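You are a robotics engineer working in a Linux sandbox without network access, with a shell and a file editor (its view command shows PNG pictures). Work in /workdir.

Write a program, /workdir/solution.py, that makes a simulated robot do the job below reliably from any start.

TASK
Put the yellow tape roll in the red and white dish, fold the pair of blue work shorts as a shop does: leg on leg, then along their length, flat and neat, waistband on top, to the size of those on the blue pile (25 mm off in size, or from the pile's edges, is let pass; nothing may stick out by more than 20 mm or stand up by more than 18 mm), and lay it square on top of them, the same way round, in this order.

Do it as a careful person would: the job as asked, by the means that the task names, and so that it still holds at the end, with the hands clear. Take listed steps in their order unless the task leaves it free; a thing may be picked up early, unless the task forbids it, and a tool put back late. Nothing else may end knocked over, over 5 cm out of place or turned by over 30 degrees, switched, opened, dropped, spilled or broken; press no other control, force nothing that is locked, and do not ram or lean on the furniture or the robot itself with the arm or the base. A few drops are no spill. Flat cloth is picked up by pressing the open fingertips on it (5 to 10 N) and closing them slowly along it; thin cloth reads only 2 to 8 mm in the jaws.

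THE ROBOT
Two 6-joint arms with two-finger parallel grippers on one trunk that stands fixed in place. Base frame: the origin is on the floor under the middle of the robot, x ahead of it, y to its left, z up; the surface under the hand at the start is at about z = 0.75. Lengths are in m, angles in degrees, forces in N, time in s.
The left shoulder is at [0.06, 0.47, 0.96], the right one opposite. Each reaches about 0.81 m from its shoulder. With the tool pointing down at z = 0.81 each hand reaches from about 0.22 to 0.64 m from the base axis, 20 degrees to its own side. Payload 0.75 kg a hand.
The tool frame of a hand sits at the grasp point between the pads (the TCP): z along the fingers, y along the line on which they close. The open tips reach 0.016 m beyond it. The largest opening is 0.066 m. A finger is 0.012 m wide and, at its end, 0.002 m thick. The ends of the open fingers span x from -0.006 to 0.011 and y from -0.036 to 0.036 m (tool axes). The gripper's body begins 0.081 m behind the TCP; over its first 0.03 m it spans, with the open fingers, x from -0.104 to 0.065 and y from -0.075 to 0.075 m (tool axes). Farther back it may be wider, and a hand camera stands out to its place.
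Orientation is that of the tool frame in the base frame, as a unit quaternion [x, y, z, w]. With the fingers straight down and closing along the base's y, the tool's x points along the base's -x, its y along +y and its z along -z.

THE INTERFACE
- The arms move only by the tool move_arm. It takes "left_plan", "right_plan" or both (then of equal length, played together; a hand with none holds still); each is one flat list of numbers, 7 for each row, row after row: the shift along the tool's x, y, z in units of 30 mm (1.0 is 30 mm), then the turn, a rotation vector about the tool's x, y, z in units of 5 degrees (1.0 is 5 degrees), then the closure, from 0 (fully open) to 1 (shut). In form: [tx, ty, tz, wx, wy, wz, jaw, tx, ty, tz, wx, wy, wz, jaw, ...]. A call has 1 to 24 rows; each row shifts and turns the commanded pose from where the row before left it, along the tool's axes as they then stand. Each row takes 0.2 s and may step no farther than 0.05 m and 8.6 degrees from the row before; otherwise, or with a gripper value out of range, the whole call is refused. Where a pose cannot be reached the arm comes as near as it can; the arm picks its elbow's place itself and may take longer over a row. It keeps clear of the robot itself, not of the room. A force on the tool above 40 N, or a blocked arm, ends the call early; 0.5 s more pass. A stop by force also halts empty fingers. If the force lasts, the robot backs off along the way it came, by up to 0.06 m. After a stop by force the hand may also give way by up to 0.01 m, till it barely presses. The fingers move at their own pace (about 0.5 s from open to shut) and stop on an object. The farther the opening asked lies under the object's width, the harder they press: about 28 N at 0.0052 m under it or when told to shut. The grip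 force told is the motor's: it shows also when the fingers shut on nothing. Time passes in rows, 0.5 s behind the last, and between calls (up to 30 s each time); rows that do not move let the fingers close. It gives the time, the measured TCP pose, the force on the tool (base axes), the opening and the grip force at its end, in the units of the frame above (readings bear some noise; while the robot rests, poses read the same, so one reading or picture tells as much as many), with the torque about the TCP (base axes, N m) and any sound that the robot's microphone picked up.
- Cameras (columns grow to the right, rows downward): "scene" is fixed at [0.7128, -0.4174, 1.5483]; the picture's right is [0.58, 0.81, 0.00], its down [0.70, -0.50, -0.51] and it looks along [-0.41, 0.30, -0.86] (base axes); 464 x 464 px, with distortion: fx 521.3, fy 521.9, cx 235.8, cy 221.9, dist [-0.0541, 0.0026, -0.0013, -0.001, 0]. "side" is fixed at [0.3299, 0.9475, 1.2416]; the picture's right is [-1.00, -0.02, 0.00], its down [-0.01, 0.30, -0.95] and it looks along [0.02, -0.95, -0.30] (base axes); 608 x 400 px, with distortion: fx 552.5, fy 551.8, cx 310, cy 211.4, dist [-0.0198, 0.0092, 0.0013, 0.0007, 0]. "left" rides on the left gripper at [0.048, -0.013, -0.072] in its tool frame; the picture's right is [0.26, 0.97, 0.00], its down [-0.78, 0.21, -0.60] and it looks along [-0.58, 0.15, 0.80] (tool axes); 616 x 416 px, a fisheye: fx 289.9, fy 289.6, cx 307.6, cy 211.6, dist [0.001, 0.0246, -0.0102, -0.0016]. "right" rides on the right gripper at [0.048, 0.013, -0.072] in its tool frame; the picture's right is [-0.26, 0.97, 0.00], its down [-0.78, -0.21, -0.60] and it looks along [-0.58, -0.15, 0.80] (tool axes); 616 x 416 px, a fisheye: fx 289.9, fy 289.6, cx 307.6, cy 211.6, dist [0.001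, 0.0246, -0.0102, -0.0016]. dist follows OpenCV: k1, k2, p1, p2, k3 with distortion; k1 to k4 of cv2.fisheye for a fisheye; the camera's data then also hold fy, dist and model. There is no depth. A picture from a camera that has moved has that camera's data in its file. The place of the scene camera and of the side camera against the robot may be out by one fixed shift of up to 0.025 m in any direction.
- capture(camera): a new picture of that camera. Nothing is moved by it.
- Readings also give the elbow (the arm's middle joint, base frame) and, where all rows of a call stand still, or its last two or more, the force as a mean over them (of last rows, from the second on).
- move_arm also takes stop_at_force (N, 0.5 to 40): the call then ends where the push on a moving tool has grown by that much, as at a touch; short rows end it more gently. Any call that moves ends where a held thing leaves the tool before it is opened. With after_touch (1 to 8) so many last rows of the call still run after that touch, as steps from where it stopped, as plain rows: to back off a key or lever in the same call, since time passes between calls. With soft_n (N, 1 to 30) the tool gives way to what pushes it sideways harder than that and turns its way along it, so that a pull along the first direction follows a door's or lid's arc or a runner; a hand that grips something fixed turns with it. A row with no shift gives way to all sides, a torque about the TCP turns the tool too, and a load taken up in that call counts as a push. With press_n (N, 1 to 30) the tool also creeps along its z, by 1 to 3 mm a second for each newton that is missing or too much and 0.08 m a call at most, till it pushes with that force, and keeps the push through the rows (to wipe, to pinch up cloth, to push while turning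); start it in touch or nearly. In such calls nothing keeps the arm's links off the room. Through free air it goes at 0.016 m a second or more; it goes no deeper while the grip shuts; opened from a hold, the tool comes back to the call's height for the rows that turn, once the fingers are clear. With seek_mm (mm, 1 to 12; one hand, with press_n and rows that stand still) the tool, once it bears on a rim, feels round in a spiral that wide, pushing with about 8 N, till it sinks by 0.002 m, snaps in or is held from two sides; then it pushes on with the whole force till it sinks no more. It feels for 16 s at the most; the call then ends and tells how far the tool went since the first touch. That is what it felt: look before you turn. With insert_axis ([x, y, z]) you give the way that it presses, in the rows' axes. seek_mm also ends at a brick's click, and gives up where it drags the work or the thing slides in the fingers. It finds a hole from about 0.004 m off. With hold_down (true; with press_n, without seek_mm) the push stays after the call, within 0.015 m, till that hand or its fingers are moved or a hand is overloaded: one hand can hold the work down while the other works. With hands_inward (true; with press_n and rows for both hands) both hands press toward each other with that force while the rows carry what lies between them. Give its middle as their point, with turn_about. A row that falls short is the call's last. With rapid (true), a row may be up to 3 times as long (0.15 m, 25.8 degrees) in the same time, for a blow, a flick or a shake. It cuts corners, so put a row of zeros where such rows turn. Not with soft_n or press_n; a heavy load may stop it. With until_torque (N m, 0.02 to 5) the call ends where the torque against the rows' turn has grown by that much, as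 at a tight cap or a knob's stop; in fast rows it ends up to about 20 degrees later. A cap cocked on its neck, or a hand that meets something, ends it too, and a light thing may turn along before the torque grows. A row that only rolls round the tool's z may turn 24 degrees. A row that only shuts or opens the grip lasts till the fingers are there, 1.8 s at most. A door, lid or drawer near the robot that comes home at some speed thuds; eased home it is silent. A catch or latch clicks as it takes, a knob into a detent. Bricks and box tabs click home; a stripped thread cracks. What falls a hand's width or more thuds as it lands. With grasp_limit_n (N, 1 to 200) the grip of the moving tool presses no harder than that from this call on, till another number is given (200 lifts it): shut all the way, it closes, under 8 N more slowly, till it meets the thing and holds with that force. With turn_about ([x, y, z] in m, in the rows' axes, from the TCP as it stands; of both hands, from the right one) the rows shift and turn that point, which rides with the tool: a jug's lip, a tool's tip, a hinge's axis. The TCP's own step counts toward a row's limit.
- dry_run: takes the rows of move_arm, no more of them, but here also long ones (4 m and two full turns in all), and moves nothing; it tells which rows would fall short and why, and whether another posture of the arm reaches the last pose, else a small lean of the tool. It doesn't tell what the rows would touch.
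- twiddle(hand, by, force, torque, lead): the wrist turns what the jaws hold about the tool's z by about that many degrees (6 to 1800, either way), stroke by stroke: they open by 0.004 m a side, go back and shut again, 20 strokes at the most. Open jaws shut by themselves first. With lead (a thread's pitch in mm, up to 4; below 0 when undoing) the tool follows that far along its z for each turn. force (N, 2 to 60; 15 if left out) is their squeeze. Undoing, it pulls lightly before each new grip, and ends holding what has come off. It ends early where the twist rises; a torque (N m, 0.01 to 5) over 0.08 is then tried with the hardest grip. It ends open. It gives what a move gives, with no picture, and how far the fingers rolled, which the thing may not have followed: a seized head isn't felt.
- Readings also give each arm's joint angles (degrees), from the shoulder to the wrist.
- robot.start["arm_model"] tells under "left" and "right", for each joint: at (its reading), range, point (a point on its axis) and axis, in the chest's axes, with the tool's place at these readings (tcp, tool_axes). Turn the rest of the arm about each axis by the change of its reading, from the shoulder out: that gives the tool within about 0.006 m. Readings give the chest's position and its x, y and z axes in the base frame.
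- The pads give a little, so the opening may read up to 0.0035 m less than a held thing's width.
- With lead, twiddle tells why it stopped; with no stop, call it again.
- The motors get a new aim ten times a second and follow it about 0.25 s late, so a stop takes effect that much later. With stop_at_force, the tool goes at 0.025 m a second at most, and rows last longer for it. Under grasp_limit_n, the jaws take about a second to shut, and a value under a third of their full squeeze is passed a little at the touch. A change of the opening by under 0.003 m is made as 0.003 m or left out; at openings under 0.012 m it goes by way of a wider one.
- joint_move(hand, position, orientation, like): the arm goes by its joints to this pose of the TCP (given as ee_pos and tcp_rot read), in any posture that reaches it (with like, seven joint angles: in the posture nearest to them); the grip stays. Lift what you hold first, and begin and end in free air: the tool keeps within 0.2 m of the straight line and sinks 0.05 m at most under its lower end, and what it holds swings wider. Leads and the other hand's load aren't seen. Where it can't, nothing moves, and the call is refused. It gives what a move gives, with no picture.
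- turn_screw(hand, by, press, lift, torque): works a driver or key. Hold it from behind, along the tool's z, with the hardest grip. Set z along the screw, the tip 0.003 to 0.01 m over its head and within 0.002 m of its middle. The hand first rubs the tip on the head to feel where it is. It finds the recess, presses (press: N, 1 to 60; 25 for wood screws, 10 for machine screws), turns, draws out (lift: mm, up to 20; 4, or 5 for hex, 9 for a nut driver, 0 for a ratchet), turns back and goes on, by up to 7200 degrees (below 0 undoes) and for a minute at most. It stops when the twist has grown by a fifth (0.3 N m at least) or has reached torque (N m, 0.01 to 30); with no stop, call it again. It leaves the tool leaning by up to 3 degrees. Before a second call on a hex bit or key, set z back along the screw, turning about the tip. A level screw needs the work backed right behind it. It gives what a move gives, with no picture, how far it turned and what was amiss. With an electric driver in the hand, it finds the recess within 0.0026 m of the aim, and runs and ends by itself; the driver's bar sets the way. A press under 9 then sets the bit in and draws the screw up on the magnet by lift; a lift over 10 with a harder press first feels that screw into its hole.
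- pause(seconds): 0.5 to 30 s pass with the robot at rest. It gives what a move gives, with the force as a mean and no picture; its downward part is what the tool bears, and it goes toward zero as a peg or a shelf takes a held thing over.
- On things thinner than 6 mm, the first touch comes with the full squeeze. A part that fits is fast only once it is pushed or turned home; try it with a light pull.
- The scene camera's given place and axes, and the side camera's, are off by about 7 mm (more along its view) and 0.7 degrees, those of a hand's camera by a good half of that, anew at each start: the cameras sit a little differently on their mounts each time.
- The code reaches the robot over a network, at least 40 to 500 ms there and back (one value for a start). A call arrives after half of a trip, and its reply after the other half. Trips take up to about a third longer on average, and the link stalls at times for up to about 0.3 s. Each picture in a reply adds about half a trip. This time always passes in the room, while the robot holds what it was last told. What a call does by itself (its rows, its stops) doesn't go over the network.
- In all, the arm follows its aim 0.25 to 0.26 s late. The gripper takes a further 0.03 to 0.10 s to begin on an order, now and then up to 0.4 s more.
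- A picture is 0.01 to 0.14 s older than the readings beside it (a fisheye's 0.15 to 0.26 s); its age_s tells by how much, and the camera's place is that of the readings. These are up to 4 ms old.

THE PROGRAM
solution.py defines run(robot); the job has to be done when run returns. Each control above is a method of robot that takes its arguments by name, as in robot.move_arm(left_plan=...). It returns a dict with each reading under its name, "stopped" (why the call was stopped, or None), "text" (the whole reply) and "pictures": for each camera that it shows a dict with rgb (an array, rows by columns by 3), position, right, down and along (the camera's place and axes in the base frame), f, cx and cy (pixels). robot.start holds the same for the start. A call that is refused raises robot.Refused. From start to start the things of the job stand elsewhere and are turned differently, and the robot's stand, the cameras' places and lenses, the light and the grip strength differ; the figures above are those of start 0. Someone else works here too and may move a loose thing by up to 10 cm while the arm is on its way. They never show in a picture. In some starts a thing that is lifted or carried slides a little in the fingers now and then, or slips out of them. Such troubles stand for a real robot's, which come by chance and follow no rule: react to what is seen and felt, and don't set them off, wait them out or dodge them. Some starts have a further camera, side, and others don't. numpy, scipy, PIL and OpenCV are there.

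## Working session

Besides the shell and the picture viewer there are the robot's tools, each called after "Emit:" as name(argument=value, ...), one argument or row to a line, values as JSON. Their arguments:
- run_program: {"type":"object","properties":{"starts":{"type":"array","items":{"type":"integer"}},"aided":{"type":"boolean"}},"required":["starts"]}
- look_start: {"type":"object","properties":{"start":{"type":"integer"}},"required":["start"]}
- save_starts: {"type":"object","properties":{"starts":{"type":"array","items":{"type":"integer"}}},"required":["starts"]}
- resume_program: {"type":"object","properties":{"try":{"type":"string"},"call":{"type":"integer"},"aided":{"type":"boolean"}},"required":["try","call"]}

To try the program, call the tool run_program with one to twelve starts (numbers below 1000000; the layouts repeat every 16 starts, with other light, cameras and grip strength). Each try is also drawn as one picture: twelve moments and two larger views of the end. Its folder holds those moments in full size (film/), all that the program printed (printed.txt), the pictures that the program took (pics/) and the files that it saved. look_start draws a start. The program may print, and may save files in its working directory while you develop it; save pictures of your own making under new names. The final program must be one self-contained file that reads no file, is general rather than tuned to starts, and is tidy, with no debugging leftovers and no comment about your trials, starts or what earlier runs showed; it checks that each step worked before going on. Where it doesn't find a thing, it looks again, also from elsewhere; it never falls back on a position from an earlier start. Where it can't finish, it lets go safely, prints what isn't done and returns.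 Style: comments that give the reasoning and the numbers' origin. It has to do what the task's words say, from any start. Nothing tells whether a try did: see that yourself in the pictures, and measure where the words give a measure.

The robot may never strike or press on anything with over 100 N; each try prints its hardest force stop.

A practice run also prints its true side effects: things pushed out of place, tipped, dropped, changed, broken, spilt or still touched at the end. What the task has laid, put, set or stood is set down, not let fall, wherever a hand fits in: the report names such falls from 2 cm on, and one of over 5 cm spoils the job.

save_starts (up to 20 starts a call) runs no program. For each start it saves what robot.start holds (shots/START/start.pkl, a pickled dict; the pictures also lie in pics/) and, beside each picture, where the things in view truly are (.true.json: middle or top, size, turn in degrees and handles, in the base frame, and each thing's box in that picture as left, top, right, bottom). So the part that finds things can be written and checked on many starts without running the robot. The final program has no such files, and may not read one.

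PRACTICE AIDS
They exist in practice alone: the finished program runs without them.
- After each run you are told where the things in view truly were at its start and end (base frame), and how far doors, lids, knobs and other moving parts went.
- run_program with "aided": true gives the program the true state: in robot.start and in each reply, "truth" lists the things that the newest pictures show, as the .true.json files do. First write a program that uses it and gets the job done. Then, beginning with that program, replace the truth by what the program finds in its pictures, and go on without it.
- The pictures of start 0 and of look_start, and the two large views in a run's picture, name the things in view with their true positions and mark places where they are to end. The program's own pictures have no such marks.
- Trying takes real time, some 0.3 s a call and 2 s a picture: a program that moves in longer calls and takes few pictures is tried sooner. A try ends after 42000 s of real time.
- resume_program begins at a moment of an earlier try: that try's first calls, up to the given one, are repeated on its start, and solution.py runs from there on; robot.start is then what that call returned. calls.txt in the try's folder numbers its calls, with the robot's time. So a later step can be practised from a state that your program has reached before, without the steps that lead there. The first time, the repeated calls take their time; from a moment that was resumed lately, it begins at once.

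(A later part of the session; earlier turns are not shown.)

```bash
cd /workdir; cat src/e_fold.py src/d_tape.py
```

```text
# ---------------------------------------------------------------- leg on leg
# The left leg goes onto the right one, which gives the pile's way round. Cloth stays flat where it
# is pulled and rucks where it is pushed, so the shorts are first drawn round by their left side
# till both hands can reach the right side, where that has to be laid.

CLOTH = TABLE + 0.002
HEM_OPENING = 0.046
HEM_FINGER = np.array([0.016, -0.008])   # the outer finger's place in the hem's corner
HEM_CLOSING = -65                        # and the heading from it to the inner finger
SCOOP_LEAN, SCOOP_TOWARD = 52, -57
SCOOP_DEPTH, SCOOP_RETREAT = 0.024, 0.014
NECK_GOAL = np.array([0.41, 0.32])
SWEEP_RISE = 0.008
FACING = {'left': -90, 'right': 90}      # jaws along the seam, turned so that no wrist meets its stop


def holds_cloth(arms, hands, least=0.0008):
    return all(arms.holds(hand, least) for hand in hands)


def check_grips(arms, hands):
    if not holds_cloth(arms, hands):
        raise Failed('the shorts slipped out of the fingers')


def find_corner(arms, hand, shape, guess, viewpoint):
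    """Measure a corner from close by with the hand that is to take it."""
    for height in (0.0, 0.05, 0.1):
        position, axes = viewpoint(guess)
        arms.move({hand: [reaching(hand, position + height * UP, axes)]}, openings={hand: OPEN})
        views = [arms.look(hand)]
        corner, seen = fit_shape(views, shape, search_shape(views, shape, guess, 0.04, 20), first=0.015)
        if seen > 0.6 * shape.lengths.sum():
            return corner
    raise Failed('a corner of the shorts is not to be seen')


def draw_hem_in(arms, shorts):
    """Slide the left hem toward the middle, into the right hand's reach; say where its corner may be."""
    way = [tips_at(shorts.at(u, v, CLOTH), tool(shorts.angle + yaw))
           for u, v, yaw in ((0.049, 0.242, -90), (0.06, 0.13, -80), (0.095, 0.024, -68))]
    arms.approach({'left': way[0]}, 0.053)
    arms.touch({'left': way[0]}, 4)
    arms.move({'left': way[1:]}, speed=0.12, press_n=4)
    arms.move({'left': [raised(way[-1], 0.1)]})
    return Frame(shorts.to_base((0.006, 0.078)), shorts.angle + 33)


def scoop_pose(corner, inside):
    """The hand leaning sideways, its lower fingertip on the table `inside` of the waist's side."""
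    toward = corner.angle + SCOOP_TOWARD
    return tips_at(corner.at(-0.026, -inside, TABLE), tool(toward + 90, SCOOP_LEAN, toward), OPEN / 2 + 0.001)


def take_waist(arms, corner):
    """Slide one finger under the waist's corner; a pinch would leave a lasting crease in the band.

    Gives the place of the grip in the shorts' frame.
    """
    for attempt in range(3):
        corner = find_corner(arms, 'left', WAIST_CORNER, corner, lambda at: raised(scoop_pose(at, -0.03), 0.09))
        depth = SCOOP_DEPTH + 0.006 * attempt
        start, end = scoop_pose(corner, -0.018), scoop_pose(corner, depth)
        push = dict(insert_axis=(-UP @ start[1]).tolist())
        arms.move({'left': [raised(start, 0.016)]})
        arms.touch({'left': start}, 3 + attempt, **push)
        # Friction on the table holds the soft arm back by some 12 mm.
        arms.move({'left': [scoop_pose(corner, depth + 0.012)]}, speed=0.05, press_n=3 + attempt, **push)
        inside = depth + (corner.to_own(end[0][:2]) - corner.to_own(arms.place('left')[:2]))[1]
        # Closing, the lower finger goes forward too and would ruck the band, so the hand gives way.
        back = xyz(-SCOOP_RETREAT * (attempt == 0) * unit(corner.angle + SCOOP_TOWARD))
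        arms.move({'left': [(arms.place('left') + back, end[1])]}, openings={'left': 0.0}, touching=True)
        arms.clamp(['left'])
        arms.lift(['left'], 0.03)
        if holds_cloth(arms, ['left']):
            return np.array([LENGTH - 0.02, WAIST - inside + 0.004])
        arms.move({'left': [raised(start, 0.03)]}, openings={'left': OPEN})
    raise Failed('the waist would not be picked up')


def hem_pose(corner):
    point = corner.at(*HEM_FINGER + HEM_OPENING / 2 * unit(HEM_CLOSING), CLOTH)
    yaw = corner.angle + HEM_CLOSING + 90
    # It leans only about the line on which the jaws close, so that both fingers bear alike.
    return tips_at(point, reaching('right', point + TIP * UP, tool(yaw), yaw)[1])


def take_hem(arms, corner):
    """Pinch the hem's corner; give the place of the grip in the shorts' frame."""
    for attempt in range(3):
        corner = find_corner(arms, 'right', HEM_CORNER, corner, lambda at: raised(hem_pose(at), 0.1))
        arms.pinch({'right': hem_pose(corner)}, HEM_OPENING, 7 + attempt, 2)
        arms.lift(['right'], 0.03)
        if holds_cloth(arms, ['right']):
            # The leg hangs from where the inner finger came down.
            return (0, HEM) + HEM_FINGER + HEM_OPENING * unit(HEM_CLOSING)
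        arms.grip({'right': HEM_OPENING})
    raise Failed('the hem would not be picked up')


def flap_point(shorts, grip, angle, tautness=1.0, base=0.77):
    """Where a grip on the left half is when that stands at an angle from the table."""
    across, height = tautness * grip[1] * unit(angle)
    return shorts.at(grip[0], across, base + height)


def draw_round(arms, shorts, grips):
    """Lift the left half and draw the waist to the left; the right half swings after it. Give its frame."""
    neck = shorts.to_base((LENGTH, 0))
    hem_yaw = heading_of(-arms.pose('right')[1][:, 0])
    arms.move({'right': [reaching('right', xyz(arms.place('right'), 0.86), tool(hem_yaw))]}, speed=0.16)
    ways = {hand: [] for hand in HANDS}
    for share in (0.1, 0.25, 0.5, 0.75, 1.0):
        step = share * (NECK_GOAL - neck)
        # The right half trails from the neck along a line 29 degrees off the middle seam.
        angle = trailing(shorts.angle + 29, step, 0.42) - 29
        moved = Frame(neck + step - LENGTH * unit(angle), angle)
        toward = angle + SCOOP_TOWARD - 18 * share
        ways['left'].append((flap_point(moved, grips['left'], 32), tool(toward + 90, SCOOP_LEAN + (22 - SCOOP_LEAN) * share, toward)))
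        ways['right'].append(reaching('right', flap_point(moved, grips['right'], 60 + 25 * share, 0.95),
                                      tool(hem_yaw + 15 * share)))
    arms.move(ways, speed=0.16)
    check_grips(arms, HANDS)
    found, seen = fit_shape([arms.look('scene')], LOWER_HALF, moved, slack=(0.03, 5))
    return found if seen > 0.25 else moved


def lay_flap(arms, shorts, grips):
    """Take the left half over the middle seam, a little slack, and lay it on the right one."""
    ways = {hand: [] for hand in HANDS}
    for angle, tautness, base in ((95, 0.9, 0.77), (130, 0.88, 0.77), (160, 0.93, 0.77), (180, 1.01, 0.79)):
        left, right = (flap_point(shorts, grips[hand], angle, tautness, base) for hand in HANDS)
        # The waist's edge has to end up pointing outward, so that hand leans back as far as it can.
        leans = [tool(shorts.angle, lean, shorts.angle + 90) for lean in range(min(25, angle - 90), -1, -1)]
        upright = reaching('left', left, tool(shorts.angle))[1]
        ways['left'].append((left, next((axes for axes in leans if in_reach('left', left, axes)), upright)))
        ways['right'].append(reaching('right', right, tool(shorts.angle - (90 + HEM_CLOSING) * (angle / 90 - 1))))
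    arms.move(ways, speed=0.16)
    check_grips(arms, HANDS)
    arms.settle({hand: ways[hand][-1] for hand in HANDS}, 0.007)
    arms.grip({'left': 0.026, 'right': HEM_OPENING})
    clear = left + xyz(0.045 * unit(shorts.angle - 90), 0.004)
    arms.move({'left': [reaching('left', clear + height * UP, tool(shorts.angle)) for height in (0, 0.07)],
               'right': [raised(ways['right'][-1], height) for height in (0.03, 0.07)]}, speed=0.15)


def stroke_outward(arms, shorts, stations):
    """Brush outward just over the cloth; that unrolls an edge which stayed turned up, and drags nothing."""
    def pose(hand, inside, height):
        u = stations[hand]
        return reaching(hand, shorts.at(u, inside - np.interp(u, *SIDE.T), height), tool(shorts.angle + FACING[hand]))

    starts = {hand: pose(hand, 0.15, CLOTH + TIP + 0.003) for hand in stations}
    arms.approach(starts, 0.04)
    arms.touch(starts, 2)
    heights = {hand: arms.place(hand)[2] + SWEEP_RISE for hand in stations}
    for inside in (0.15, 0.115, 0.075, 0.035, -0.005):
        arms.move({hand: [pose(hand, inside, heights[hand])] for hand in stations}, speed=0.12)
    arms.move({hand: [pose(hand, 0.015, heights[hand] + 0.06)] for hand in stations})


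def find_strip(arms, guess):
    for height in (1.05, 1.12):
        arms.move({hand: [reaching(hand, guess.at(u, v, height), tool(guess.angle + FACING[hand]))]
                   for hand, u, v in (('left', 0.36, -0.03), ('right', 0.04, -0.26))}, openings=dict.fromkeys(HANDS, OPEN))
        views = [arms.look(camera) for camera in HANDS + ('scene',)]
        strip, seen = fit_shape(views, STRIP, search_shape(views, STRIP, guess, 0.06, 10))
        if seen > 0.7:
            return strip
    raise Failed('the legs do not lie on each other')


def fold_leg_on_leg(arms, shorts):
    hem_corner = draw_hem_in(arms, shorts)
    # The slide draws the waist's corner some 20 mm toward the hem.
    grips = {'left': take_waist(arms, Frame(shorts.to_base((LENGTH - 0.02, WAIST)), shorts.angle + 5)),
             'right': take_hem(arms, hem_corner)}
    shorts = draw_round(arms, shorts, grips)
    lay_flap(arms, shorts, grips)
    stroke_outward(arms, shorts, {'left': 0.31, 'right': 0.05})
    arms.move({'left': [PILE_VIEW]}, openings={'left': OPEN})   # out of the other hand's way
    stroke_outward(arms, shorts, {'right': 0.17})
    return shorts


# ---------------------------------------------------------------- along their length
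# Both hands pinch the line of the fold and lift it till both ends hang. Laid down backward, the
# legs go under and the waistband lies on top.

# The grips' u and v. A fold at u = 0.202 leaves the waist half as long as the pile. Its bend takes up
# 3 mm more, and the end that is let go first rolls on by another 9 mm.
FOLD_GRIPS = {'left': (0.205, -0.04), 'right': (0.214, -0.25)}
FOUR_SHEETS = 0.0055              # doubled in the jaws they read 6 mm or more, two of them under 5
LAID = Frame((0.46, 0.31), -48)   # as near to the pile as the right hand can lay it
LAY_DOWN = ((0.27, 1.04), (0.22, 0.99), (0.15, 0.94), (0.025, 0.815), (0.0, 0.795))   # u and z of the grips


def fold_axes(hand, angle):
    """The jaws across the fold. The hands face each other and lean apart, which leaves 40 mm between them."""
    return tool(angle + FACING[hand], 12)


def fold_poses(frame, u, height):
    return {hand: reaching(hand, frame.at(u, v, height), fold_axes(hand, frame.angle)) for hand, (_, v) in FOLD_GRIPS.items()}


def pinch_fold(arms, strip):
    points = {hand: strip.at(*grip, CLOTH + 0.003) for hand, grip in FOLD_GRIPS.items()}
    # A pressing hand creeps away from its shoulder by about 6 mm.
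    poses = {hand: tips_at(point + xyz(0.006 * unit(heading_of(SHOULDER[hand] - point))), fold_axes(hand, strip.angle))
             for hand, point in points.items()}
    for force in (8, 10, 12):
        arms.pinch(poses, OPEN, force, 3)
        arms.lift(poses, 0.03)
        poses = {hand: pose for hand, pose in poses.items() if not holds_cloth(arms, [hand], FOUR_SHEETS)}
        if not poses:
            return
        if force < 12:   # spread the top sheet again, or the next pinch would gather it twice over
            arms.touch(poses, force)
            arms.grip(dict.fromkeys(poses, OPEN), 3, press_n=force)
    check_grips(arms, HANDS)


def check_fold(arms):
    for spot in ((0.42, -0.10, 1.05), (0.34, -0.16, 1.1)):
        arms.move({'right': [reaching('right', spot, tool(90))]}, openings={'right': OPEN})
        views = [arms.look('right'), arms.look('scene')]
        if fit_shape(views, TRAILING_SIDES, search_shape(views, TRAILING_SIDES, LAID, 0.06, 15))[1] > 0.2:
            return
    raise Failed('the second fold did not come to lie flat')


def fold_along_length(arms, strip):
    """Ends with the left hand still holding the corner where the two folds meet."""
    pinch_fold(arms, strip)
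    top = LAY_DOWN[0][1]
    lifted, hung = strip.to_base((0.29, 0)), LAID.to_base((LAY_DOWN[0][0], 0))
    arms.move({hand: [pose] for hand, pose in fold_poses(strip, 0.245, 0.92).items()}, speed=0.18)
    stages = [fold_poses(Frame(lifted + share * (hung - lifted), strip.angle + share * (LAID.angle - strip.angle)), 0, top)
              for share in np.linspace(0, 1, 5)]
    arms.move({hand: [stage[hand] for stage in stages] for hand in HANDS}, speed=0.18)
    stages = [fold_poses(LAID, u, height) for u, height in LAY_DOWN[1:]]
    arms.move({hand: [stage[hand] for stage in stages] for hand in HANDS}, speed=0.16)
    check_grips(arms, HANDS)
    arms.grip({'right': 0.033})
    arms.move({'right': [fold_poses(LAID, u, height)['right'] for u, height in ((-0.01, 0.835), (0.03, 0.93))]})
    check_fold(arms)

# ---------------------------------------------------------------- looking round

PILE_VIEW = (np.array([0.38, 0.56, 1.13]), tool(-90))


def level_view(view):
    """Fit the spread shorts in one view, which tells the camera's tilt; give their frame and the length seen."""
    anywhere = Frame((0.26, 0), 0)   # in front of the robot, the hem nearer than the waistband
    doubt = view.doubt
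    found = fit_shape([view], SHORTS, search_shape([view], SHORTS, anywhere, 0.2, 24), slack=(0.15, 20), first=0.06)
    view.doubt = doubt   # the same edges are to be fitted once more
    return found


def survey(arms, left, right):
    """Find the spread shorts from both sides, and by them each camera's error."""
    for scale in np.array([(1, 1, 1), (1, 0.7, 1), (1, 0.5, 1)]):
        arms.move({'left': [(left * scale, tool(-90))], 'right': [(right * scale, tool(90))]},
                  openings=dict.fromkeys(HANDS, OPEN))
        views = [arms.look(hand) for hand in HANDS]
        # Hands twisted against each other see the shorts 0.1 m apart, too far for one fit to begin with.
        (one, other), seen = zip(*map(level_view, views))
        if min(seen) > 0.8:   # a third of the outline
            break
    else:
        raise Failed('the shorts are not to be seen lying spread out')
    shorts, _ = fit_shape(views, SHORTS, Frame((one.origin + other.origin) / 2, (one.angle + other.angle) / 2), first=0.05)
    scene = arms.look('scene')
    if fit_shape([scene], SHORTS, shorts, slack=(0.001, 0.1))[1] > 0.6:
        views.append(scene)
    for view in views:
        arms.learn(view)
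    return shorts


def find_pile(arms):
    """The pile stands beside the shorts, where only the left hand gets."""
    for aside in ((0, 0, 0), (0.08, 0, 0), (0, -0.12, 0)):
        arms.move({'left': [(PILE_VIEW[0] + aside, PILE_VIEW[1])]}, openings={'left': OPEN})
        views = [arms.look('left')]
        pile, seen = fit_shape(views, PILE, search_shape(views, PILE, Frame((0.28, 0.66), 0), 0.15, 24))
        if seen > 0.45:
            return pile
    raise Failed('the pile is not to be seen')


# ---------------------------------------------------------------- the tape roll

TAPE_GRIP = TABLE + 0.008   # the fingertips' height, a little under the middle of the roll
TAPE_OPENING = 0.042        # puts one finger in the middle of the hole
TAPE_RELEASE = 0.021        # 3.5 mm on each side of the roll's wall


def over(place, height):
    """The right hand's pose with its fingertips at that height, astride the far wall of a roll there.

    The roll is only 4 mm narrower than the open jaws, so it is taken by its wall. The jaws close
    along x, which keeps them off the shorts beside it.
    """
    point = xyz(np.add(place, (np.mean(TAPE_RADII), 0)), height)
    return tips_at(point, reaching('right', point + TIP * UP, tool(90))[1])


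def locate(arms, finder, name, near, reach):
    """Look for a thing from here, then with the fixed camera, then from higher up and from aside."""
    place = finder(arms.look('right'), near, reach)
    if place is None:
        place = finder(arms.look('scene'), near, reach)
    for aside in ((0, -0.04), (-0.06, -0.1), (0.08, 0.04)):
        if place is None:
            spot = np.maximum(np.add(near, aside), (0.27, -0.52))
            arms.move({'right': [raised(arms.pose('right'), 0.02), over(spot, 0.97)]})
            place = finder(arms.look('right'), near, max(reach, 0.25))
    if place is None:
        raise Failed(f'the {name} is not to be seen')
    return place


def holds_tape(arms):
    return 0.008 < arms.width('right') < 0.02   # the wall is 14 mm thick


def pick_tape(arms, tape):
    """Come down on the roll, looking again each time, since it may be moved meanwhile."""
    hover = TABLE + 0.05
    for height in (hover + 0.05, hover, hover, hover, hover):
        arms.move({'right': [over(tape, height)]}, openings={'right': TAPE_OPENING})
        tape = locate(arms, find_tape, 'tape roll', tape, 0.13)
        if np.linalg.norm(over(tape, hover)[0] - arms.place('right')) < 0.016:
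            break
    arms.move({'right': [over(tape, TABLE + 0.032)]})
    arms.settle({'right': over(tape, TABLE + 0.032)}, 0.003)
    grasp = over(tape, TAPE_GRIP)
    arms.move({'right': [grasp]}, touching=True, stop_at_force=15)
    too_high = arms.place('right')[2] - grasp[0][2]
    if too_high > 0.007:   # a finger has come down on the roll
        return False
    if too_high < -0.003:   # tips so low would meet the dish before the roll does
        arms.settle({'right': grasp}, 0.003)
    arms.shut(['right'])
    return holds_tape(arms)


def set_tape_down(arms, dish):
    """Carry the roll just over the dish's rim and set it on the dish's floor."""
    under_tips = arms.place('right')[2] - TIP - TABLE
    height = DISH_RIM + 0.013 + under_tips
    arms.move({'right': [raised(arms.pose('right'), DISH_RIM + 0.013 - TABLE)]}, speed=0.12)
    for _ in range(4):
        if not holds_tape(arms):
            return
        arms.move({'right': [over(dish, height)]}, speed=0.15)
        dish = locate(arms, find_dish, 'dish', dish, 0.13)
        if np.linalg.norm(over(dish, height)[0] - arms.place('right')) < 0.025:
            break
    floor = DISH_FLOOR + under_tips
    arms.move({'right': [over(dish, height), over(dish, floor + 0.013)]}, speed=0.12)
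    arms.move({'right': [over(dish, floor - 0.002)]}, touching=True, stop_at_force=10)
    # The dish's wall rises right beside the roll, so the hand gives way as the outer finger opens.
    arms.move({'right': [over(dish - (0.003, 0), floor + 0.003)]}, openings={'right': TAPE_RELEASE}, touching=True)


def put_tape_in_dish(arms):
    middle = np.array([0.42, -0.38])   # of the free part of the table to the right of the shorts
    arms.move({'right': [over(middle - (0.02, 0.04), 1.0)]})
    tape = locate(arms, find_tape, 'tape roll', middle, 0.3)
    dish = locate(arms, find_dish, 'dish', middle, 0.3)
    for _ in range(5):
        if pick_tape(arms, tape):
            set_tape_down(arms, dish)
        arms.move({'right': [raised(arms.pose('right'), 0.06), over(dish + (0.04, -0.03), 0.96)]},
                  openings={'right': max(arms.opening['right'], TAPE_RELEASE)})
        dish = locate(arms, find_dish, 'dish', dish, 0.15)
        tape = locate(arms, find_tape, 'tape roll', dish, 0.35)
        if np.linalg.norm(tape - dish) < DISH_RADIUS - TAPE_RADII[1]:
            return
    raise Failed('the tape roll did not get into the dish')
```

```bash
cd /workdir; python3 tmp/dlat.py 27 29; python3 tmp/tow3.py 27; python3 tmp/tow3.py 29
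```

```text
27/78 lay 14 lat -25 way 151.0 zb 896 moved 0 [[-191, -146], [-183, -222], [-34, -232], [139, -142]]
27/75 lay 11 lat -10 way 146.6 zb 895 moved 0 [[-166, -161], [-165, -221], [-7, -236], [153, -137]]
27/74 lay 10 lat -8 way 148.3 zb 890 moved 1 [[-166, -182], [-143, -243], [-22, -252], [135, -161]]
29/94 lay 14 lat -2 way 147.1 zb 901 moved 0 [[-203, -184], [-168, -215], [-11, -208], [138, -123]]
27/72 lay  8 lat 1 way 145.0 zb 892 moved 1 [[-208, -187], [-170, -226], [-18, -245], [149, -152]]
27/67 lay  3 lat 3 way 145.0 zb 894 moved 1 [[-175, -193], [-164, -222], [-38, -258], [139, -172]]
29/79 lay 15 lat 11 way 145.1 zb 894 moved 16 [[-211, -167], [-193, -211], [-65, -250], [118, -189]]
27/77 lay 13 lat 11 way 144.8 zb 896 moved 3 [[-187, -194], [-120, -233], [-3, -237], [146, -148]]
27/68 lay  4 lat 12 way 144.5 zb 896 moved 1 [[-153, -165], [-133, -248], [18, -242], [164, -127]]
27/69 lay  5 lat 12 way 144.1 zb 896 moved 0 [[-166, -163], [-139, -245], [21, -236], [160, -128]]
27/76 lay 12 lat 15 way 143.7 zb 894 moved 0 [[-172, -195], [-148, -236], [-3, -252], [161, -149]]
29/90 lay 10 lat 17 way 145.2 zb 894 moved 0 [[-145, -143], [-156, -229], [-38, -244], [136, -164]]
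27/70 lay  6 lat 17 way 143.7 zb 895 moved 0 [[-157, -222], [-140, -239], [6, -229], [152, -124]]
29/83 lay  3 lat 21 way 141.8 zb 895 moved 11 [[-194, -168], [-189, -212], [-21, -254], [144, -166]]
29/91 lay 11 lat 22 way 142.8 zb 895 moved 0 [[-203, -183], [-161, -223], [-9, -240], [151, -143]]
27/71 lay  7 lat 23 way 144.1 zb 896 moved 0 [[-146, -215], [-98, -249], [37, -249], [172, -138]]
29/82 lay  2 lat 26 way 141.6 zb 899 moved 0 [[-192, -178], [-172, -216], [-24, -245], [141, -164]]
29/84 lay  4 lat 29 way 142.0 zb 897 moved 4 [[-183, -186], [-162, -220], [19, -241], [159, -138]]
29/97 lay  1 lat 31 way 141.5 zb 896 moved 2 [[-176, -189], [-137, -214], [-37, -238], [126, -174]]
29/93 lay 13 lat 31 way 141.3 zb 896 moved 1 [[-175, -196], [-151, -210], [-4, -236], [134, -164]]
29/92 lay 12 lat 35 way 140.4 zb 898 moved 29 [[-166, -147], [-137, -213], [7, -231], [155, -140]]
29/87 lay  7 lat 43 way 140.2 zb 894 moved 6 [[-171, -196], [-123, -229], [6, -240], [165, -141]]
29/80 lay  0 lat 43 way 139.3 zb 902 moved 0 [[-177, -184], [-130, -217], [22, -229], [164, -129]]
67 pile 0.395 0.512  3 angle -0.9 (-0.1) centre [5, 8] [8, 5] tcp [22, -33] res [[-1,-7],[-6,8],[-5,-3],[7,-10],[6,11]] moved 
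68 pile 0.386 0.521  1 angle 7.4 (7.2) centre [4, 12] [6, 12] tcp [15, -36] res [[7,1],[-7,-5],[-4,3],[3,0],[1,1]] moved 
69 pile 0.364 0.530  6 angle 6.8 (4.3) centre [5, 10] [5, 14] tcp [18, -30] res [[9,-3],[-3,-3],[-3,-1],[0,9],[-3,-2]] moved 
70 pile 0.373 0.540  1 angle 2.3 (2.8) centre [-3, 7] [0, 7] tcp [23, -39] res [[7,-8],[-7,11],[-6,-6],[-7,4],[12,0]] moved 
71 pile 0.353 0.547  1 angle 5.0 (5.7) centre [10, 14] [10, 12] tcp [18, -41] res [[7,-4],[-11,-2],[-5,-9],[2,0],[7,14]] moved 
72 pile 0.421 0.521 -1 angle 3.7 (4.4) centre [1, 8] [5, 6] tcp [24, -36] res [[4,0],[-9,-9],[3,5],[3,4],[-1,-1]] moved 
74 pile 0.463 0.519  0 angle 3.0 (4.0) centre [5, 17] [10, 14] tcp [19, -34] res [[-1,-1],[-5,5],[-4,-13],[-4,-6],[14,15]] moved 
75 pile 0.454 0.536 -4 angle 3.7 (3.7) centre [2, 25] [3, 25] tcp [24, -28] res [[4,0],[2,2],[-6,0],[0,3],[-1,-6]] moved 
76 pile 0.376 0.515  0 angle 2.6 (2.0) centre [8, 1] [9, 1] tcp [22, -39] res [[-1,-6],[-1,4],[1,1],[2,-5],[0,6]] moved 
77 pile 0.385 0.527  2 angle 2.2 (2.2) centre [-1, 11] [0, 10] tcp [18, -40] res [[7,2],[-8,-11],[-1,-15],[-9,1],[11,24]] moved [0, 0, 0, 0, 4, 4, 4]
78 pile 0.489 0.530  6 angle 6.5 (6.3) centre [8, 17] [10, 17] tcp [19, -32] res [[17,7],[5,6],[-23,4],[-6,-3],[8,-15]] moved 
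81 -
79 pile 0.442 0.519  5 angle -2.4 (-0.6) centre [-14, 5] [-12, 1] tcp [3, -30] res [[-1,-6],[-10,6],[0,-3],[0,-7],[12,10]] moved [0, 0, 0, 16, 16, 16, 16]
80 pile 0.358 0.531  2 angle -1.1 (-1.5) centre [-5, -6] [-4, -6] tcp [21, -43] res [[6,0],[-7,-11],[1,-8],[0,8],[0,10]] moved 
82 pile 0.372 0.513  4 angle -0.4 (1.0) centre [-2, -2] [4, -4] tcp [26, -47] res [[0,-4],[-10,3],[-1,-7],[5,2],[6,6]] moved 
83 pile 0.395 0.512  3 angle 0.5 (-0.0) centre [-10, 9] [-8, 8] tcp [10, -30] res [[5,-3],[-6,-1],[-3,7],[13,6],[-8,-8]] moved [0, 0, 0, 11, 11, 11, 11]
84 pile 0.386 0.521  1 angle 3.2 (2.9) centre [-8, 1] [-6, 1] tcp [14, -41] res [[7,-2],[-5,-6],[-3,1],[14,13],[-12,-7]] moved [0, 0, 0, 4, 4, 4, 4]
87 pile 0.353 0.547  1 angle -1.1 (-1.2) centre [-10, -1] [-9, -1] tcp [16, -44] res [[7,4],[-1,-12],[0,-6],[-11,-2],[5,16]] moved [0, 0, 0, 6, 6, 6, 6]
90 pile 0.463 0.520  0 angle -0.8 (-0.9) centre [-3, 7] [1, 6] tcp [20, -45] res [[0,-5],[-9,12],[-6,-7],[-6,-9],[20,10]] moved 
91 pile 0.454 0.536 -4 angle 1.1 (1.3) centre [-7, -5] [-3, -5] tcp [21, -43] res [[4,-1],[-9,-6],[2,1],[3,3],[0,3]] moved 
92 pile 0.376 0.515  0 angle 1.7 (1.7) centre [-21, 20] [-20, 20] tcp [-2, -30] res [[8,3],[-2,-12],[-1,-11],[-5,7],[1,14]] moved [0, 0, 0, 29, 29, 29, 29]
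93 pile 0.385 0.527  2 angle -2.3 (-2.5) centre [-7, 3] [-4, 4] tcp [22, -43] res [[4,-2],[-8,-4],[-1,-21],[1,14],[4,14]] moved 
94 pile 0.490 0.530  6 angle 4.4 (4.5) centre [-8, 19] [-5, 19] tcp [22, -35] res [[23,-2],[-11,3],[-15,-5],[-13,13],[17,-10]] moved 
97 pile 0.389 0.516  0 angle -1.7 (-1.1) centre [-7, -6] [-5, -7] tcp [21, -47] res [[-5,-6],[-10,4],[2,-21],[-4,-8],[18,32]] moved [0, 0, 0, 3, 3, 3, 3]
```

```bash
cd /workdir; for d in 029_start94 027_start78; do echo == $d; grep -n "pinch_fold\|fit STRIP\|find_strip" runs/$d/dbg.txt | cut -c1-260 | head -42; done; cat tmp/piv.py | head -40
```

```text
== 029_start94
118: 82 t=119.3(2187) find_strip:989 move L n=8 p=[0.372 0.197 1.047] d=[ 0  3 -3] F=[-9  8 -6] w=0.0658 g=0  
119: 82 t=119.3(2187) find_strip:989 move R n=8 p=[ 0.352 -0.2    1.056] d=[2 0 6] F=[8 6 2] w=0.0661 g=0  
120: 83 cap left find_strip:991 corners [[0.373, -0.262, 0.775], [0.366, -0.265, 0.752], [0.567, 0.185, 0.753], [0.573, 0.173, 0.77]] top 0.775 neck [0.423, 0.297, 0.771] ext [[0.573, 0.173, 0.77], [0.421, 0.299, 0.761], [0.144, -0.09, 0.742], [0.366, -0.265, 
121: 84 cap right find_strip:991 corners [[0.373, -0.262, 0.775], [0.366, -0.265, 0.752], [0.567, 0.185, 0.753], [0.573, 0.173, 0.77]] top 0.775 neck [0.423, 0.297, 0.771] ext [[0.573, 0.173, 0.77], [0.421, 0.299, 0.761], [0.144, -0.09, 0.742], [0.366, -0.265,
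122: 85 cap scene find_strip:991 corners [[0.373, -0.262, 0.775], [0.366, -0.265, 0.752], [0.567, 0.185, 0.753], [0.573, 0.173, 0.77]] top 0.775 neck [0.423, 0.297, 0.771] ext [[0.573, 0.173, 0.77], [0.421, 0.299, 0.761], [0.144, -0.09, 0.742], [0.366, -0.265,
123:    fit STRIP guess [ 0.135 -0.08 ] 51.2 -> [ 0.135 -0.082] 52.1 seen 1.40 left w=[-1.   3.7  2. ] dp=[1. 4. 4.] right w=[ 5.8  2.9 -1.1] dp=[-0. -4.  0.] scene w=[-0.2 -0.6  0.4] dp=[ 0. 15.  3.]
143: 98 t=141.4(2947) pinch_fold:1045 grip L n=3 p=[0.294 0.061 0.775] d=[5 1 2] F=[ 3  4 11] w=0.0647 g=0 press_n=8 
155:110 t=159.6(4054) pinch_fold:1045 grip L n=3 p=[0.294 0.06  0.775] d=[4 0 0] F=[ 4 -1 13] w=0.0650 g=0 press_n=10 
== 027_start78
121: 85 t=113.8(2572) find_strip:975 move L n=8 p=[0.387 0.197 1.049] d=[ 3  6 -1] F=[-9  8 -6] w=0.0656 g=0  
122: 85 t=113.8(2572) find_strip:975 move R n=8 p=[ 0.361 -0.204  1.055] d=[ 3 -1  5] F=[7 6 1] w=0.0656 g=0  
123: 86 cap left find_strip:977 corners [[0.354, -0.23, 0.775], [0.375, -0.263, 0.753], [0.581, 0.185, 0.754], [0.573, 0.19, 0.771]] top 0.788 neck [0.427, 0.308, 0.759] ext [[0.581, 0.185, 0.754], [0.427, 0.308, 0.759], [0.153, -0.087, 0.749], [0.375, -0.263,
124: 87 cap right find_strip:977 corners [[0.354, -0.23, 0.775], [0.375, -0.263, 0.753], [0.581, 0.185, 0.754], [0.573, 0.19, 0.771]] top 0.788 neck [0.427, 0.308, 0.759] ext [[0.581, 0.185, 0.754], [0.427, 0.308, 0.759], [0.153, -0.087, 0.749], [0.375, -0.263
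125: 88 cap scene find_strip:977 corners [[0.354, -0.23, 0.775], [0.375, -0.263, 0.753], [0.581, 0.185, 0.754], [0.573, 0.19, 0.771]] top 0.788 neck [0.427, 0.308, 0.759] ext [[0.581, 0.185, 0.754], [0.427, 0.308, 0.759], [0.153, -0.087, 0.749], [0.375, -0.263
126:    fit STRIP guess [ 0.132 -0.068] 50.6 -> [ 0.137 -0.071] 50.8 seen 1.41 left w=[-1.   3.1  1.7] dp=[0. 5. 5.] right w=[ 5.9  3.5 -1.6] dp=[-1. -4.  0.] scene w=[-0.5  0.1 -0.5] dp=[  7. -15.  -0.]
152:102 t=138.6(3661) pinch_fold:1031 grip L n=3 p=[0.301 0.07  0.775] d=[6 2 1] F=[ 2  7 12] w=0.0648 g=0 press_n=8 
153:102 t=138.6(3661) pinch_fold:1031 grip R n=3 p=[ 0.466 -0.064  0.765] d=[4 4 1] F=[-1 -2 10] w=0.0648 g=0 press_n=8 
179:116 t=160.7(4550) pinch_fold:1031 grip L n=3 p=[0.301 0.068 0.775] d=[6 0 1] F=[ 2  4 13] w=0.0648 g=0 press_n=10 
180:116 t=160.7(4550) pinch_fold:1031 grip R n=3 p=[ 0.466 -0.063  0.765] d=[4 5 0] F=[ 9  8 14] w=0.0656 g=0 press_n=10 
import sys,re,pickle; sys.path.insert(0,'dev'); sys.path.insert(0,'tmp')
from off import *
from seam import hv
out=[]
for run in (27,29):
  for s in starts(run):
    L=log(run,s)
    for k,e in enumerate([e for e in L if re.match('cap (left|right) survey',e[0])]):
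        v=hv(run,s,e); cam=v.camera
        v.doubt=np.r_[np.radians([4,4,4]),[0.003]*3]
        f,_=fit_shape([v],SHORTS,search_shape([v],SHORTS,Frame((0.26,0),0),0.2,24),slack=(0.15,20),first=0.06)
        v.error[2]-=np.radians(f.angle); v.doubt=np.r_[np.radians([4,4,4]),[0.02]*3]
        f,seen=fit_shape([v],SHORTS,Frame((0.223,0.02),0),slack=(0.0001,0.01),first=0.05)
        out.append((run,s,k,cam,np.degrees(v.error[:3]),v.error[3:]*1000,seen,v.doubt))
pickle.dump(out,open('tmp/piv.pkl','wb'))
for cam in HANDS:
  for ks in ((0,1),(2,3)):
    R=[o for o in out if o[3]==cam and o[2] in ks and o[6]>1.2]
    W=np.array([o[4] for o in R]); D=np.array([o[5] for o in R])
    A=np.c_[W,np.ones(len(W))]; X=np.linalg.lstsq(A,D,rcond=None)[0]
    print(cam,ks,len(R),'sd raw',D.std(0),'sd res',(D-A@X).std(0),'doubt',np.mean([o[7][3:] for o in R],0)*1000); print(np.round(X.T,2).tolist())
for o in out:
    if o[2]>=2 and o[1]%16 in(14,3,13,1,11): print(o[:4],o[4],o[5])
```

```bash
cd /workdir; python3 tmp/fin.py 29 | grep -v "^    rel" | cut -c1-250; sed -n 1,400p src/b_vision.py | grep -n "def \|^class "
```

```text
== 79  pile moved [-14, 7] 4.0 fit err [1, 3] -0.3 
   ext [[192, -317, 8], [290, -28, 12], [20, 1, 9], [-20, -265, 15]] hemL,R [155, -319, -3] [192, -317, 8] waistR,L [271, -222, 4] [266, -217, 17] neck [290, -28, 12]
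== 80  pile moved [0, 0] 0.0 fit err [-4, 1] -0.4 
   ext [[190, -313, 8], [275, -16, 14], [8, -7, 18], [-11, -299, -2]] hemL,R [144, -329, -22] [190, -313, 8] waistR,L [272, -197, 5] [262, -212, 9] neck [275, -22, 21]
== 82  pile moved [0, 0] 0.0 fit err [8, 0] 0.2 
   ext [[201, -313, 5], [275, -13, 9], [3, -10, 15], [-8, -284, 10]] hemL,R [168, -320, -1] [201, -313, 5] waistR,L [282, -199, 4] [266, -206, 14] neck [274, -16, 18]
== 83  pile moved [-9, 7] 1.0 fit err [9, 3] -0.6 
   ext [[187, -324, 3], [272, 1, 14], [8, -5, 16], [-5, -284, -3]] hemL,R [154, -320, 8] [187, -324, 3] waistR,L [289, -191, 3] [269, -191, 16] neck [272, 1, 14]
== 84  pile moved [-3, 2] 1.0 fit err [2, 2] 0.5 
   ext [[187, -324, 5], [263, 5, 9], [0, -13, 12], [-1, -298, -3]] hemL,R [154, -330, -2] [187, -324, 5] waistR,L [287, -180, 3] [267, -196, 16] neck [262, -2, 16]
== 87  pile moved [-5, 4] 1.0 fit err [-6, 3] 0.8 
   ext [[276, -22, 17], [11, -1, 19], [-8, -296, 2], [192, -308, 6]] hemL,R [147, -333, -8] [192, -308, 6] waistR,L [260, -209, 4] [263, -211, 16] neck [276, -22, 17]
== 90  pile moved [0, 0] 0.0 fit err [1, -3] -0.2 
   ext [[270, -8, 9], [4, 0, 19], [-9, -264, 8], [213, -302, 0]] hemL,R [181, -300, 2] [213, -302, 0] waistR,L [269, -202, 5] [256, -202, 15] neck [270, -8, 9]
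== 91  pile moved [0, 0] 0.0 fit err [5, 0] 0.1 
   ext [[268, -7, 13], [-1, -13, 13], [-10, -299, 3], [194, -318, 5]] hemL,R [147, -323, -22] [194, -318, 5] waistR,L [275, -196, 4] [268, -202, 15] neck [268, -7, 13]
== 92  pile moved [-23, 17] 4.0 fit err [1, 2] -0.1 
   ext [[195, -303, 7], [284, -10, 8], [20, 6, 17], [-1, -289, -3]] hemL,R [151, -324, -11] [195, -303, 7] waistR,L [274, -193, 3] [267, -216, 9] neck [283, -20, 12]
== 93  pile moved [-1, 1] 0.0 fit err [1, 0] 0.0 
   ext [[172, -323, 4], [277, -15, 12], [9, 2, 18], [-14, -280, 4]] hemL,R [172, -323, 4] [191, -302, 7] waistR,L [272, -186, 6] [253, -209, 20] neck [275, -30, 22]
== 94  pile moved [0, 0] 0.0 fit err [-1, 5] -0.6 
   ext [[219, -303, 5], [240, 21, 6], [7, 3, 17], [-5, -275, 9]] hemL,R [188, -329, -4] [219, -303, 5] waistR,L [259, -156, 2] [249, -181, 9] neck [241, 16, 15]
== 97  pile moved [-1, 2] 0.0 fit err [6, -4] -0.2 
   ext [[276, -33, 15], [-3, -14, 12], [-16, -284, 14], [206, -296, 5]] hemL,R [175, -320, 13] [206, -296, 5] waistR,L [266, -217, 4] [252, -230, 12] neck [275, -39, 23]
9:class View:
16:    def __init__(self, camera, picture, error, doubt, hand_pose=None, opening=OPEN):
38:    def hide_fingers(self, hand_pose, opening):
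51:    def pixels(self, directions):
68:    def directions(self, pixels):
74:    def place(self, error):
78:    def on_plane(self, directions, height, error):
83:    def sample(self, image, pixels):
90:    def plane_pixels(self, xs, ys, height):
96:    def edges(self):
117:def mount_error(view, hand_pose, opening):
143:class Border:
146:    def __init__(self, view, shape):
162:    def points(self, error=None):
166:def search_shape(views, shape, guess, reach, swing):
191:def fit_shape(views, shape, guess, slack=(0.05, 20.0), first=0.03):
203:    def own_points(x, i):
232:def find_circle(view, height, steps, near, reach, hidden=False):
243:    def on_spokes(array, radius):
263:def find_tape(view, near, reach):
270:def find_dish(view, near, reach):
```

```bash
cd /workdir; sed -n 124,166p runs/029_start94/dbg.txt | grep " L " | cut -c1-170; echo; for s in 79 80 82 83 84 87 90 91 92 93 94 97; do echo -n "$s: "; grep "fit STRIP" runs/029_start$s/dbg.txt | tail -1 | sed 's/.*seen//; s/scene.*//' | tr '\n' ' '; grep -m1 -A1 "lift.* L .*" <(grep -A30 -m1 "fit STRIP" runs/029_start$s/dbg.txt) | grep -o "w=[0-9.]*" | tr '\n' ' '; echo; done; sed -n 185,232p src/b_vision.py
```

```text
 86 t=123.1(2202) approach:673 move L n=8 p=[0.295 0.058 0.79 ] d=[ 6 -2  3] F=[ 2 -3  4] w=0.0658 g=0  
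 87 t=124.1(2221) touch:663 settle L n=1 p=[0.29  0.061 0.786] d=[ 1  1 -2] F=[ 3 -5  2] w=0.0658 g=0  
 88 t=125.1(2245) touch:664 move L n=1 p=[0.29  0.058 0.776] d=[ 1 -2  5] F=[ 1 -3 11] w=0.0658 g=0  
 89 t=126.7(2296) touch:667 grip L n=4 p=[0.29  0.058 0.776] d=[ 1 -2  5] F=[ 1  1 13] w=0.0655 g=0 press_n=8 
 90 t=128.2(2347) touch:667 grip L n=4 p=[0.29  0.058 0.776] d=[ 0 -2  0] F=[ 1 -1 13] w=0.0655 g=0 press_n=8 
 91 t=132.5(2519) pinch:680 shut L n=3 p=[0.289 0.057 0.774] d=[ 0 -4 -2] F=[-3  2 13] w=0.0023 g=20 press_n=8 
 92 t=133.5(2555) clamp:659 shut L n=1 p=[0.289 0.057 0.774] d=[ 0 -4  0] F=[-3  2 14] w=0.0023 g=20 grasp_limit_n=24 
 93 t=134.9(2603) lift:684 move L n=3 p=[0.29  0.058 0.8  ] d=[ 1  2 -4] F=[ 1  3 -6] w=0.0023 g=20  
 94 t=135.8(2629) touch:663 settle L n=1 p=[0.29  0.053 0.797] d=[ 1 -8 10] F=[ 1 -3  3] w=0.0023 g=21  
 95 t=136.8(2660) touch:663 settle L n=1 p=[0.288 0.059 0.787] d=[-1 -1  0] F=[ 0 -3  5] w=0.0023 g=20  
 96 t=137.9(2712) touch:664 move L n=1 p=[0.288 0.059 0.774] d=[-1 -1  3] F=[ 0 -2  9] w=0.0023 g=20  
 97 t=139.5(2819) touch:667 grip L n=4 p=[0.288 0.059 0.774] d=[-1 -1  2] F=[-3  1 14] w=0.0023 g=20 press_n=8 
 98 t=141.4(2947) pinch_fold:1045 grip L n=3 p=[0.294 0.061 0.775] d=[5 1 2] F=[ 3  4 11] w=0.0647 g=0 press_n=8 
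 99 t=143.0(3061) approach:673 move L n=4 p=[0.292 0.059 0.797] d=[ 3 -1  9] F=[ 2 -2  4] w=0.0655 g=0  
100 t=144.0(3131) touch:663 settle L n=1 p=[0.289 0.061 0.787] d=[0 0 0] F=[ 2 -4  4] w=0.0655 g=0  
101 t=145.0(3195) touch:664 move L n=1 p=[0.29  0.059 0.776] d=[ 1 -1  5] F=[ 0  0 10] w=0.0655 g=0  
102 t=146.5(3286) touch:667 grip L n=4 p=[0.29  0.058 0.776] d=[ 1 -2  4] F=[-1  3 14] w=0.0653 g=0 press_n=10 
103 t=150.3(3540) pinch:680 shut L n=3 p=[0.292 0.057 0.775] d=[ 2 -4 -1] F=[-2  6 12] w=0.0058 g=21 press_n=10 
104 t=151.3(3588) clamp:659 shut L n=1 p=[0.292 0.057 0.775] d=[ 2 -4  0] F=[-2  6 12] w=0.0058 g=21 grasp_limit_n=24 
105 t=153.0(3671) lift:684 move L n=2 p=[0.293 0.057 0.803] d=[ 2  1 -1] F=[-1  3 -8] w=0.0055 g=20  
106 t=154.1(3726) touch:663 settle L n=1 p=[0.291 0.055 0.796] d=[ 2 -5  9] F=[ 2 -2  4] w=0.0055 g=20  
107 t=155.0(3776) touch:663 settle L n=1 p=[0.289 0.059 0.788] d=[ 0 -2  1] F=[ 2 -4  5] w=0.0055 g=20  
108 t=156.1(3843) touch:664 move L n=1 p=[0.289 0.059 0.776] d=[ 0 -1  5] F=[ 1 -2 10] w=0.0055 g=20  
109 t=157.7(3935) touch:667 grip L n=4 p=[0.29  0.058 0.775] d=[ 1 -2  4] F=[ 0  1 14] w=0.0055 g=20 press_n=10 
110 t=159.6(4054) pinch_fold:1045 grip L n=3 p=[0.294 0.06  0.775] d=[4 0 0] F=[ 4 -1 13] w=0.0650 g=0 press_n=10 
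111 t=161.2(4140) approach:673 move L n=4 p=[0.29  0.056 0.799] d=[ 1 -4 11] F=[ 3 -2  3] w=0.0658 g=0  
112 t=162.2(4191) touch:663 settle L n=1 p=[0.289 0.06  0.786] d=[-1 -1 -1] F=[ 1 -3  5] w=0.0658 g=0  
113 t=163.1(4245) touch:664 move L n=1 p=[0.288 0.059 0.776] d=[-1 -1  4] F=[-1  2 12] w=0.0658 g=0  
114 t=164.7(4337) touch:667 grip L n=4 p=[0.289 0.058 0.775] d=[ 0 -2  4] F=[-4  8 17] w=0.0655 g=0 press_n=12 
115 t=168.5(4582) pinch:680 shut L n=3 p=[0.291 0.056 0.774] d=[ 2 -4 -1] F=[-3  3 17] w=0.0099 g=20 press_n=12 
116 t=169.5(4617) clamp:659 shut L n=1 p=[0.291 0.056 0.774] d=[ 2 -4  0] F=[-2  2 16] w=0.0099 g=20 grasp_limit_n=24 
117 t=171.4(4695) lift:684 move L n=3 p=[0.293 0.055 0.805] d=[ 2 -1  0] F=[ 2 -3 -6] w=0.0081 g=19  
118 t=173.0(4759) fold_along_length:1063 move L n=4 p=[0.318 0.083 0.918] d=[ 1 -3 -2] F=[ 0  0 -8] w=0.0078 g=19  
119 t=177.8(4921) fold_along_length:1066 move L n=20 p=[0.604 0.073 1.036] d=[ -7 -10  -4] F=[-21   9  -5] w=0.0064 g=18  

79:  1.39 left w=[1.4 0.3 0.1] dp=[-0.  1.  2.] right w=[-2.5 -3.1 -2.9] dp=[ 0. -1.  1.]  w=0.0113 w=0.0075 
80:  1.40 left w=[-2.4  1.8 -2.3] dp=[-1.  1.  2.] right w=[-0.6 -1.1  1. ] dp=[ 1. -1. -1.]  w=0.0072 w=0.0080 
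82:  1.38 left w=[ 0.9 -2.2  2. ] dp=[0. 2. 4.] right w=[-0.8  2.6  4.1] dp=[-1. -2.  1.]  w=0.0076 w=0.0088 
83:  1.37 left w=[ 3.5 -0.4  0.8] dp=[-0.  4.  3.] right w=[-5.9 -3.4  0.9] dp=[ 1. -3.  2.]  w=0.0070 w=0.0100 
84:  1.41 left w=[0.5 1.8 0.3] dp=[-1.  6.  4.] right w=[-4.3 -0.6  1.5] dp=[ 1. -5.  4.]  w=0.0074 w=0.0061 
87:  1.43 left w=[-6.1  1.6 -1.1] dp=[-2.  2.  4.] right w=[-0.1 -1.7 -1.3] dp=[ 2. -2.  1.]  w=0.0068 w=0.0071 
90:  1.37 left w=[-3.5 -1.6  4.1] dp=[-2.  2.  5.] right w=[ 2.5  2.7 -1.9] dp=[ 1. -1. -0.]  w=0.0070 w=0.0070 
91:  1.37 left w=[-0.1 -0.3  3.3] dp=[-0.  2.  4.] right w=[ 0.4  0.8 -0.9] dp=[ 0. -2.  3.]  w=0.0073 w=0.0079 
92:  1.39 left w=[-1.   0.9  1.2] dp=[-1.  2.  2.] right w=[-0.3 -0.8  3. ] dp=[ 1. -2. -2.]  w=0.0065 w=0.0071 
93:  1.39 left w=[-0.6 -0.3 -0.3] dp=[-1.  4.  3.] right w=[ 3.6  0.5 -1.1] dp=[-0. -3.  1.]  w=0.0069 w=0.0081 
94:  1.40 left w=[-1.   3.7  2. ] dp=[1. 4. 4.] right w=[ 5.8  2.9 -1.1] dp=[-0. -4.  0.]  w=0.0023 w=0.0061 
97:  1.37 left w=[ 2.  -1.5 -1.6] dp=[1. 1. 2.] right w=[4.6 0.6 4.2] dp=[-1. -0.  2.]  w=0.0065 w=0.0072 
        if scores.max() > best_score:
            best_score = scores.max()
            best = Frame(centre + shifts[scores.argmax()] - turned(middle, angle), angle)
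    return best


def fit_shape(views, shape, guess, slack=(0.05, 20.0), first=0.03):
    """Fit the shape's frame and each view's error to the edge points; give the frame and the length seen.

    A known flat shape fixes a camera's tilt and its place against the shape, and two cameras a
    known way apart fix the heading too. `slack` is how far the frame may be from the guess, and
    `first` how far off the outline a point may be and still count at the beginning.
    """
    borders = [Border(view, shape) for view in views]
    prior = np.concatenate([guess.origin, [guess.angle]] + [view.error for view in views])
    doubt = np.concatenate([[slack[0], slack[0], slack[1]]] + [view.doubt for view in views])
    x = prior.copy()

    def own_points(x, i):
        return Frame(x, x[2]).to_own(borders[i].points(x[3 + 6 * i:9 + 6 * i]))

    for scale in np.geomspace(first, 0.004, 16):
        matrix, vector = np.eye(len(x)), (prior - x) / doubt
        for i, border in enumerate(borders):
            points = own_points(x, i)
            side, distance = shape.nearest(points, turned(border.normals, -x[2]))
            normals = shape.normals[side]
            miss = ((points - shape.corners[side]) * normals).sum(1)
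            # Neighbouring points err together, so four of them count as one.
            weight = 0.25 / border.noise ** 2 / (1 + (distance / np.maximum(scale, border.noise)) ** 2) ** 3
            slopes = np.zeros((len(points), len(x)))
            for j in [0, 1, 2, *range(3 + 6 * i, 9 + 6 * i)]:
                nudged = x.copy()
                nudged[j] += 1e-3 * doubt[j]
                slopes[:, j] = ((own_points(nudged, i) - points) * normals).sum(1) / 1e-3
            matrix += slopes.T @ (slopes * weight[:, None])
            vector -= slopes.T @ (weight * miss)
        x += np.linalg.solve(matrix, vector) * doubt
    left_in_doubt = np.sqrt(np.diag(np.linalg.inv(matrix))) * doubt
    matched = []
    for i, (view, border) in enumerate(zip(views, borders)):
        view.error, view.doubt = x[3 + 6 * i:9 + 6 * i], left_in_doubt[3 + 6 * i:9 + 6 * i]
        points = own_points(x, i)
        matched.append(points[shape.nearest(points, turned(border.normals, -x[2]))[1] < 0.012])
    return Frame(x, x[2]), shape.coverage(np.concatenate(matched))


def find_circle(view, height, steps, near, reach, hidden=False):
```

```bash
cd /workdir; ls runs/029_start94/pics | tr '\n' ' '; cat tmp/mont.py; cat dev/off.py
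```

```text
000_left.json 000_left.png 000_right.json 000_right.png 000_scene.json 000_scene.png 000_side.json 000_side.png 002_left.json 002_left.png 003_right.json 003_right.png 004_scene.json 004_scene.png 006_right.json 006_right.png 007_right.json 007_right.png 009_right.json 009_right.png 012_right.json 012_right.png 019_right.json 019_right.png 025_right.json 025_right.png 026_right.json 026_right.png 029_left.json 029_left.png 030_right.json 030_right.png 031_scene.json 031_scene.png 041_left.json 041_left.png 053_right.json 053_right.png 065_scene.json 065_scene.png 071_left.json 071_left.png 098_left.json 098_left.png 100_left.json 100_left.png 101_right.json 101_right.png 102_scene.json 102_scene.png 148_right.json 148_right.png 149_scene.json 149_scene.png 150_left.json 150_left.png 153_left.json 153_left.png 159_right.json 159_right.png 165_right.json 165_right.png 170_right.json 170_right.png 176_right.json 176_right.png 181_right.json 181_right.png 187_right.json 187_right.png 192_right.json 192_right.png 198_right.json 198_right.png 200_left.json 200_left.png import sys,cv2,numpy as np
def mont(ims,cols,out,scale=1.0):
    ims=[cv2.resize(i,None,fx=scale,fy=scale,interpolation=cv2.INTER_AREA) if scale!=1 else i for i in ims]
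    h=max(i.shape[0] for i in ims);w=max(i.shape[1] for i in ims)
    rows=(len(ims)+cols-1)//cols
    M=np.zeros((rows*h,cols*w,3),np.uint8)
    for k,i in enumerate(ims):
        M[k//cols*h:k//cols*h+i.shape[0],k%cols*w:k%cols*w+i.shape[1]]=i
    cv2.imwrite(out,M)
if __name__=='__main__':
    out=sys.argv[1];cols=int(sys.argv[2]);sc=float(sys.argv[3])
    mont([cv2.imread(f) for f in sys.argv[4:]],cols,out,sc)
"""offline helpers: load the program's vision on logged pictures"""
import sys,pickle,glob,json,numpy as np,cv2,time
exec(open('/workdir/src/a_base.py').read()+open('/workdir/src/b_vision.py').read())
np.set_printoptions(precision=1,suppress=True,linewidth=200)
def log(run,s): return pickle.load(open(f'/workdir/runs/{int(run):03d}_start{s}/log.pkl','rb'))
def starts(run): return sorted(int(d.split('start')[1]) for d in glob.glob(f'/workdir/runs/{int(run):03d}_start*'))
def entry(L,cam,tag): return [e for e in L if e[0]==f'cap {cam} {tag}'][-1]
def view(L,cam,tag,error=np.zeros(6),sd=4.0):
    r=entry(L,cam,tag)[1]; st=r['state']
    if cam in HANDS: return View(cam,r['pictures'][cam],error,[np.radians(sd)]*3+[0.004]*3,(np.array(st[cam+'_ee_pos']),Rotation.from_quat(st[cam+'_tcp_rot']).as_matrix()),st[cam+'_gripper_width'])
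    return View(cam,r['pictures'][cam],error,[np.radians(0.8)]*3+[0.015]*3)
def truths(L,name): return [o for e in L for o in e[1].get('truth',[]) if o['name']==name]
def pile_truth(L):
    o=max(truths(L,'folded pair of blue work shorts'),key=lambda o:o['centre'][2]); a=o['yaw_deg' if 'yaw_deg' in o else [k for k in o if 'turn' in k or 'yaw' in k][0]]+90
    return Frame(np.array(o['centre'][:2])+turned([-0.139,0.1585],a),a)
```

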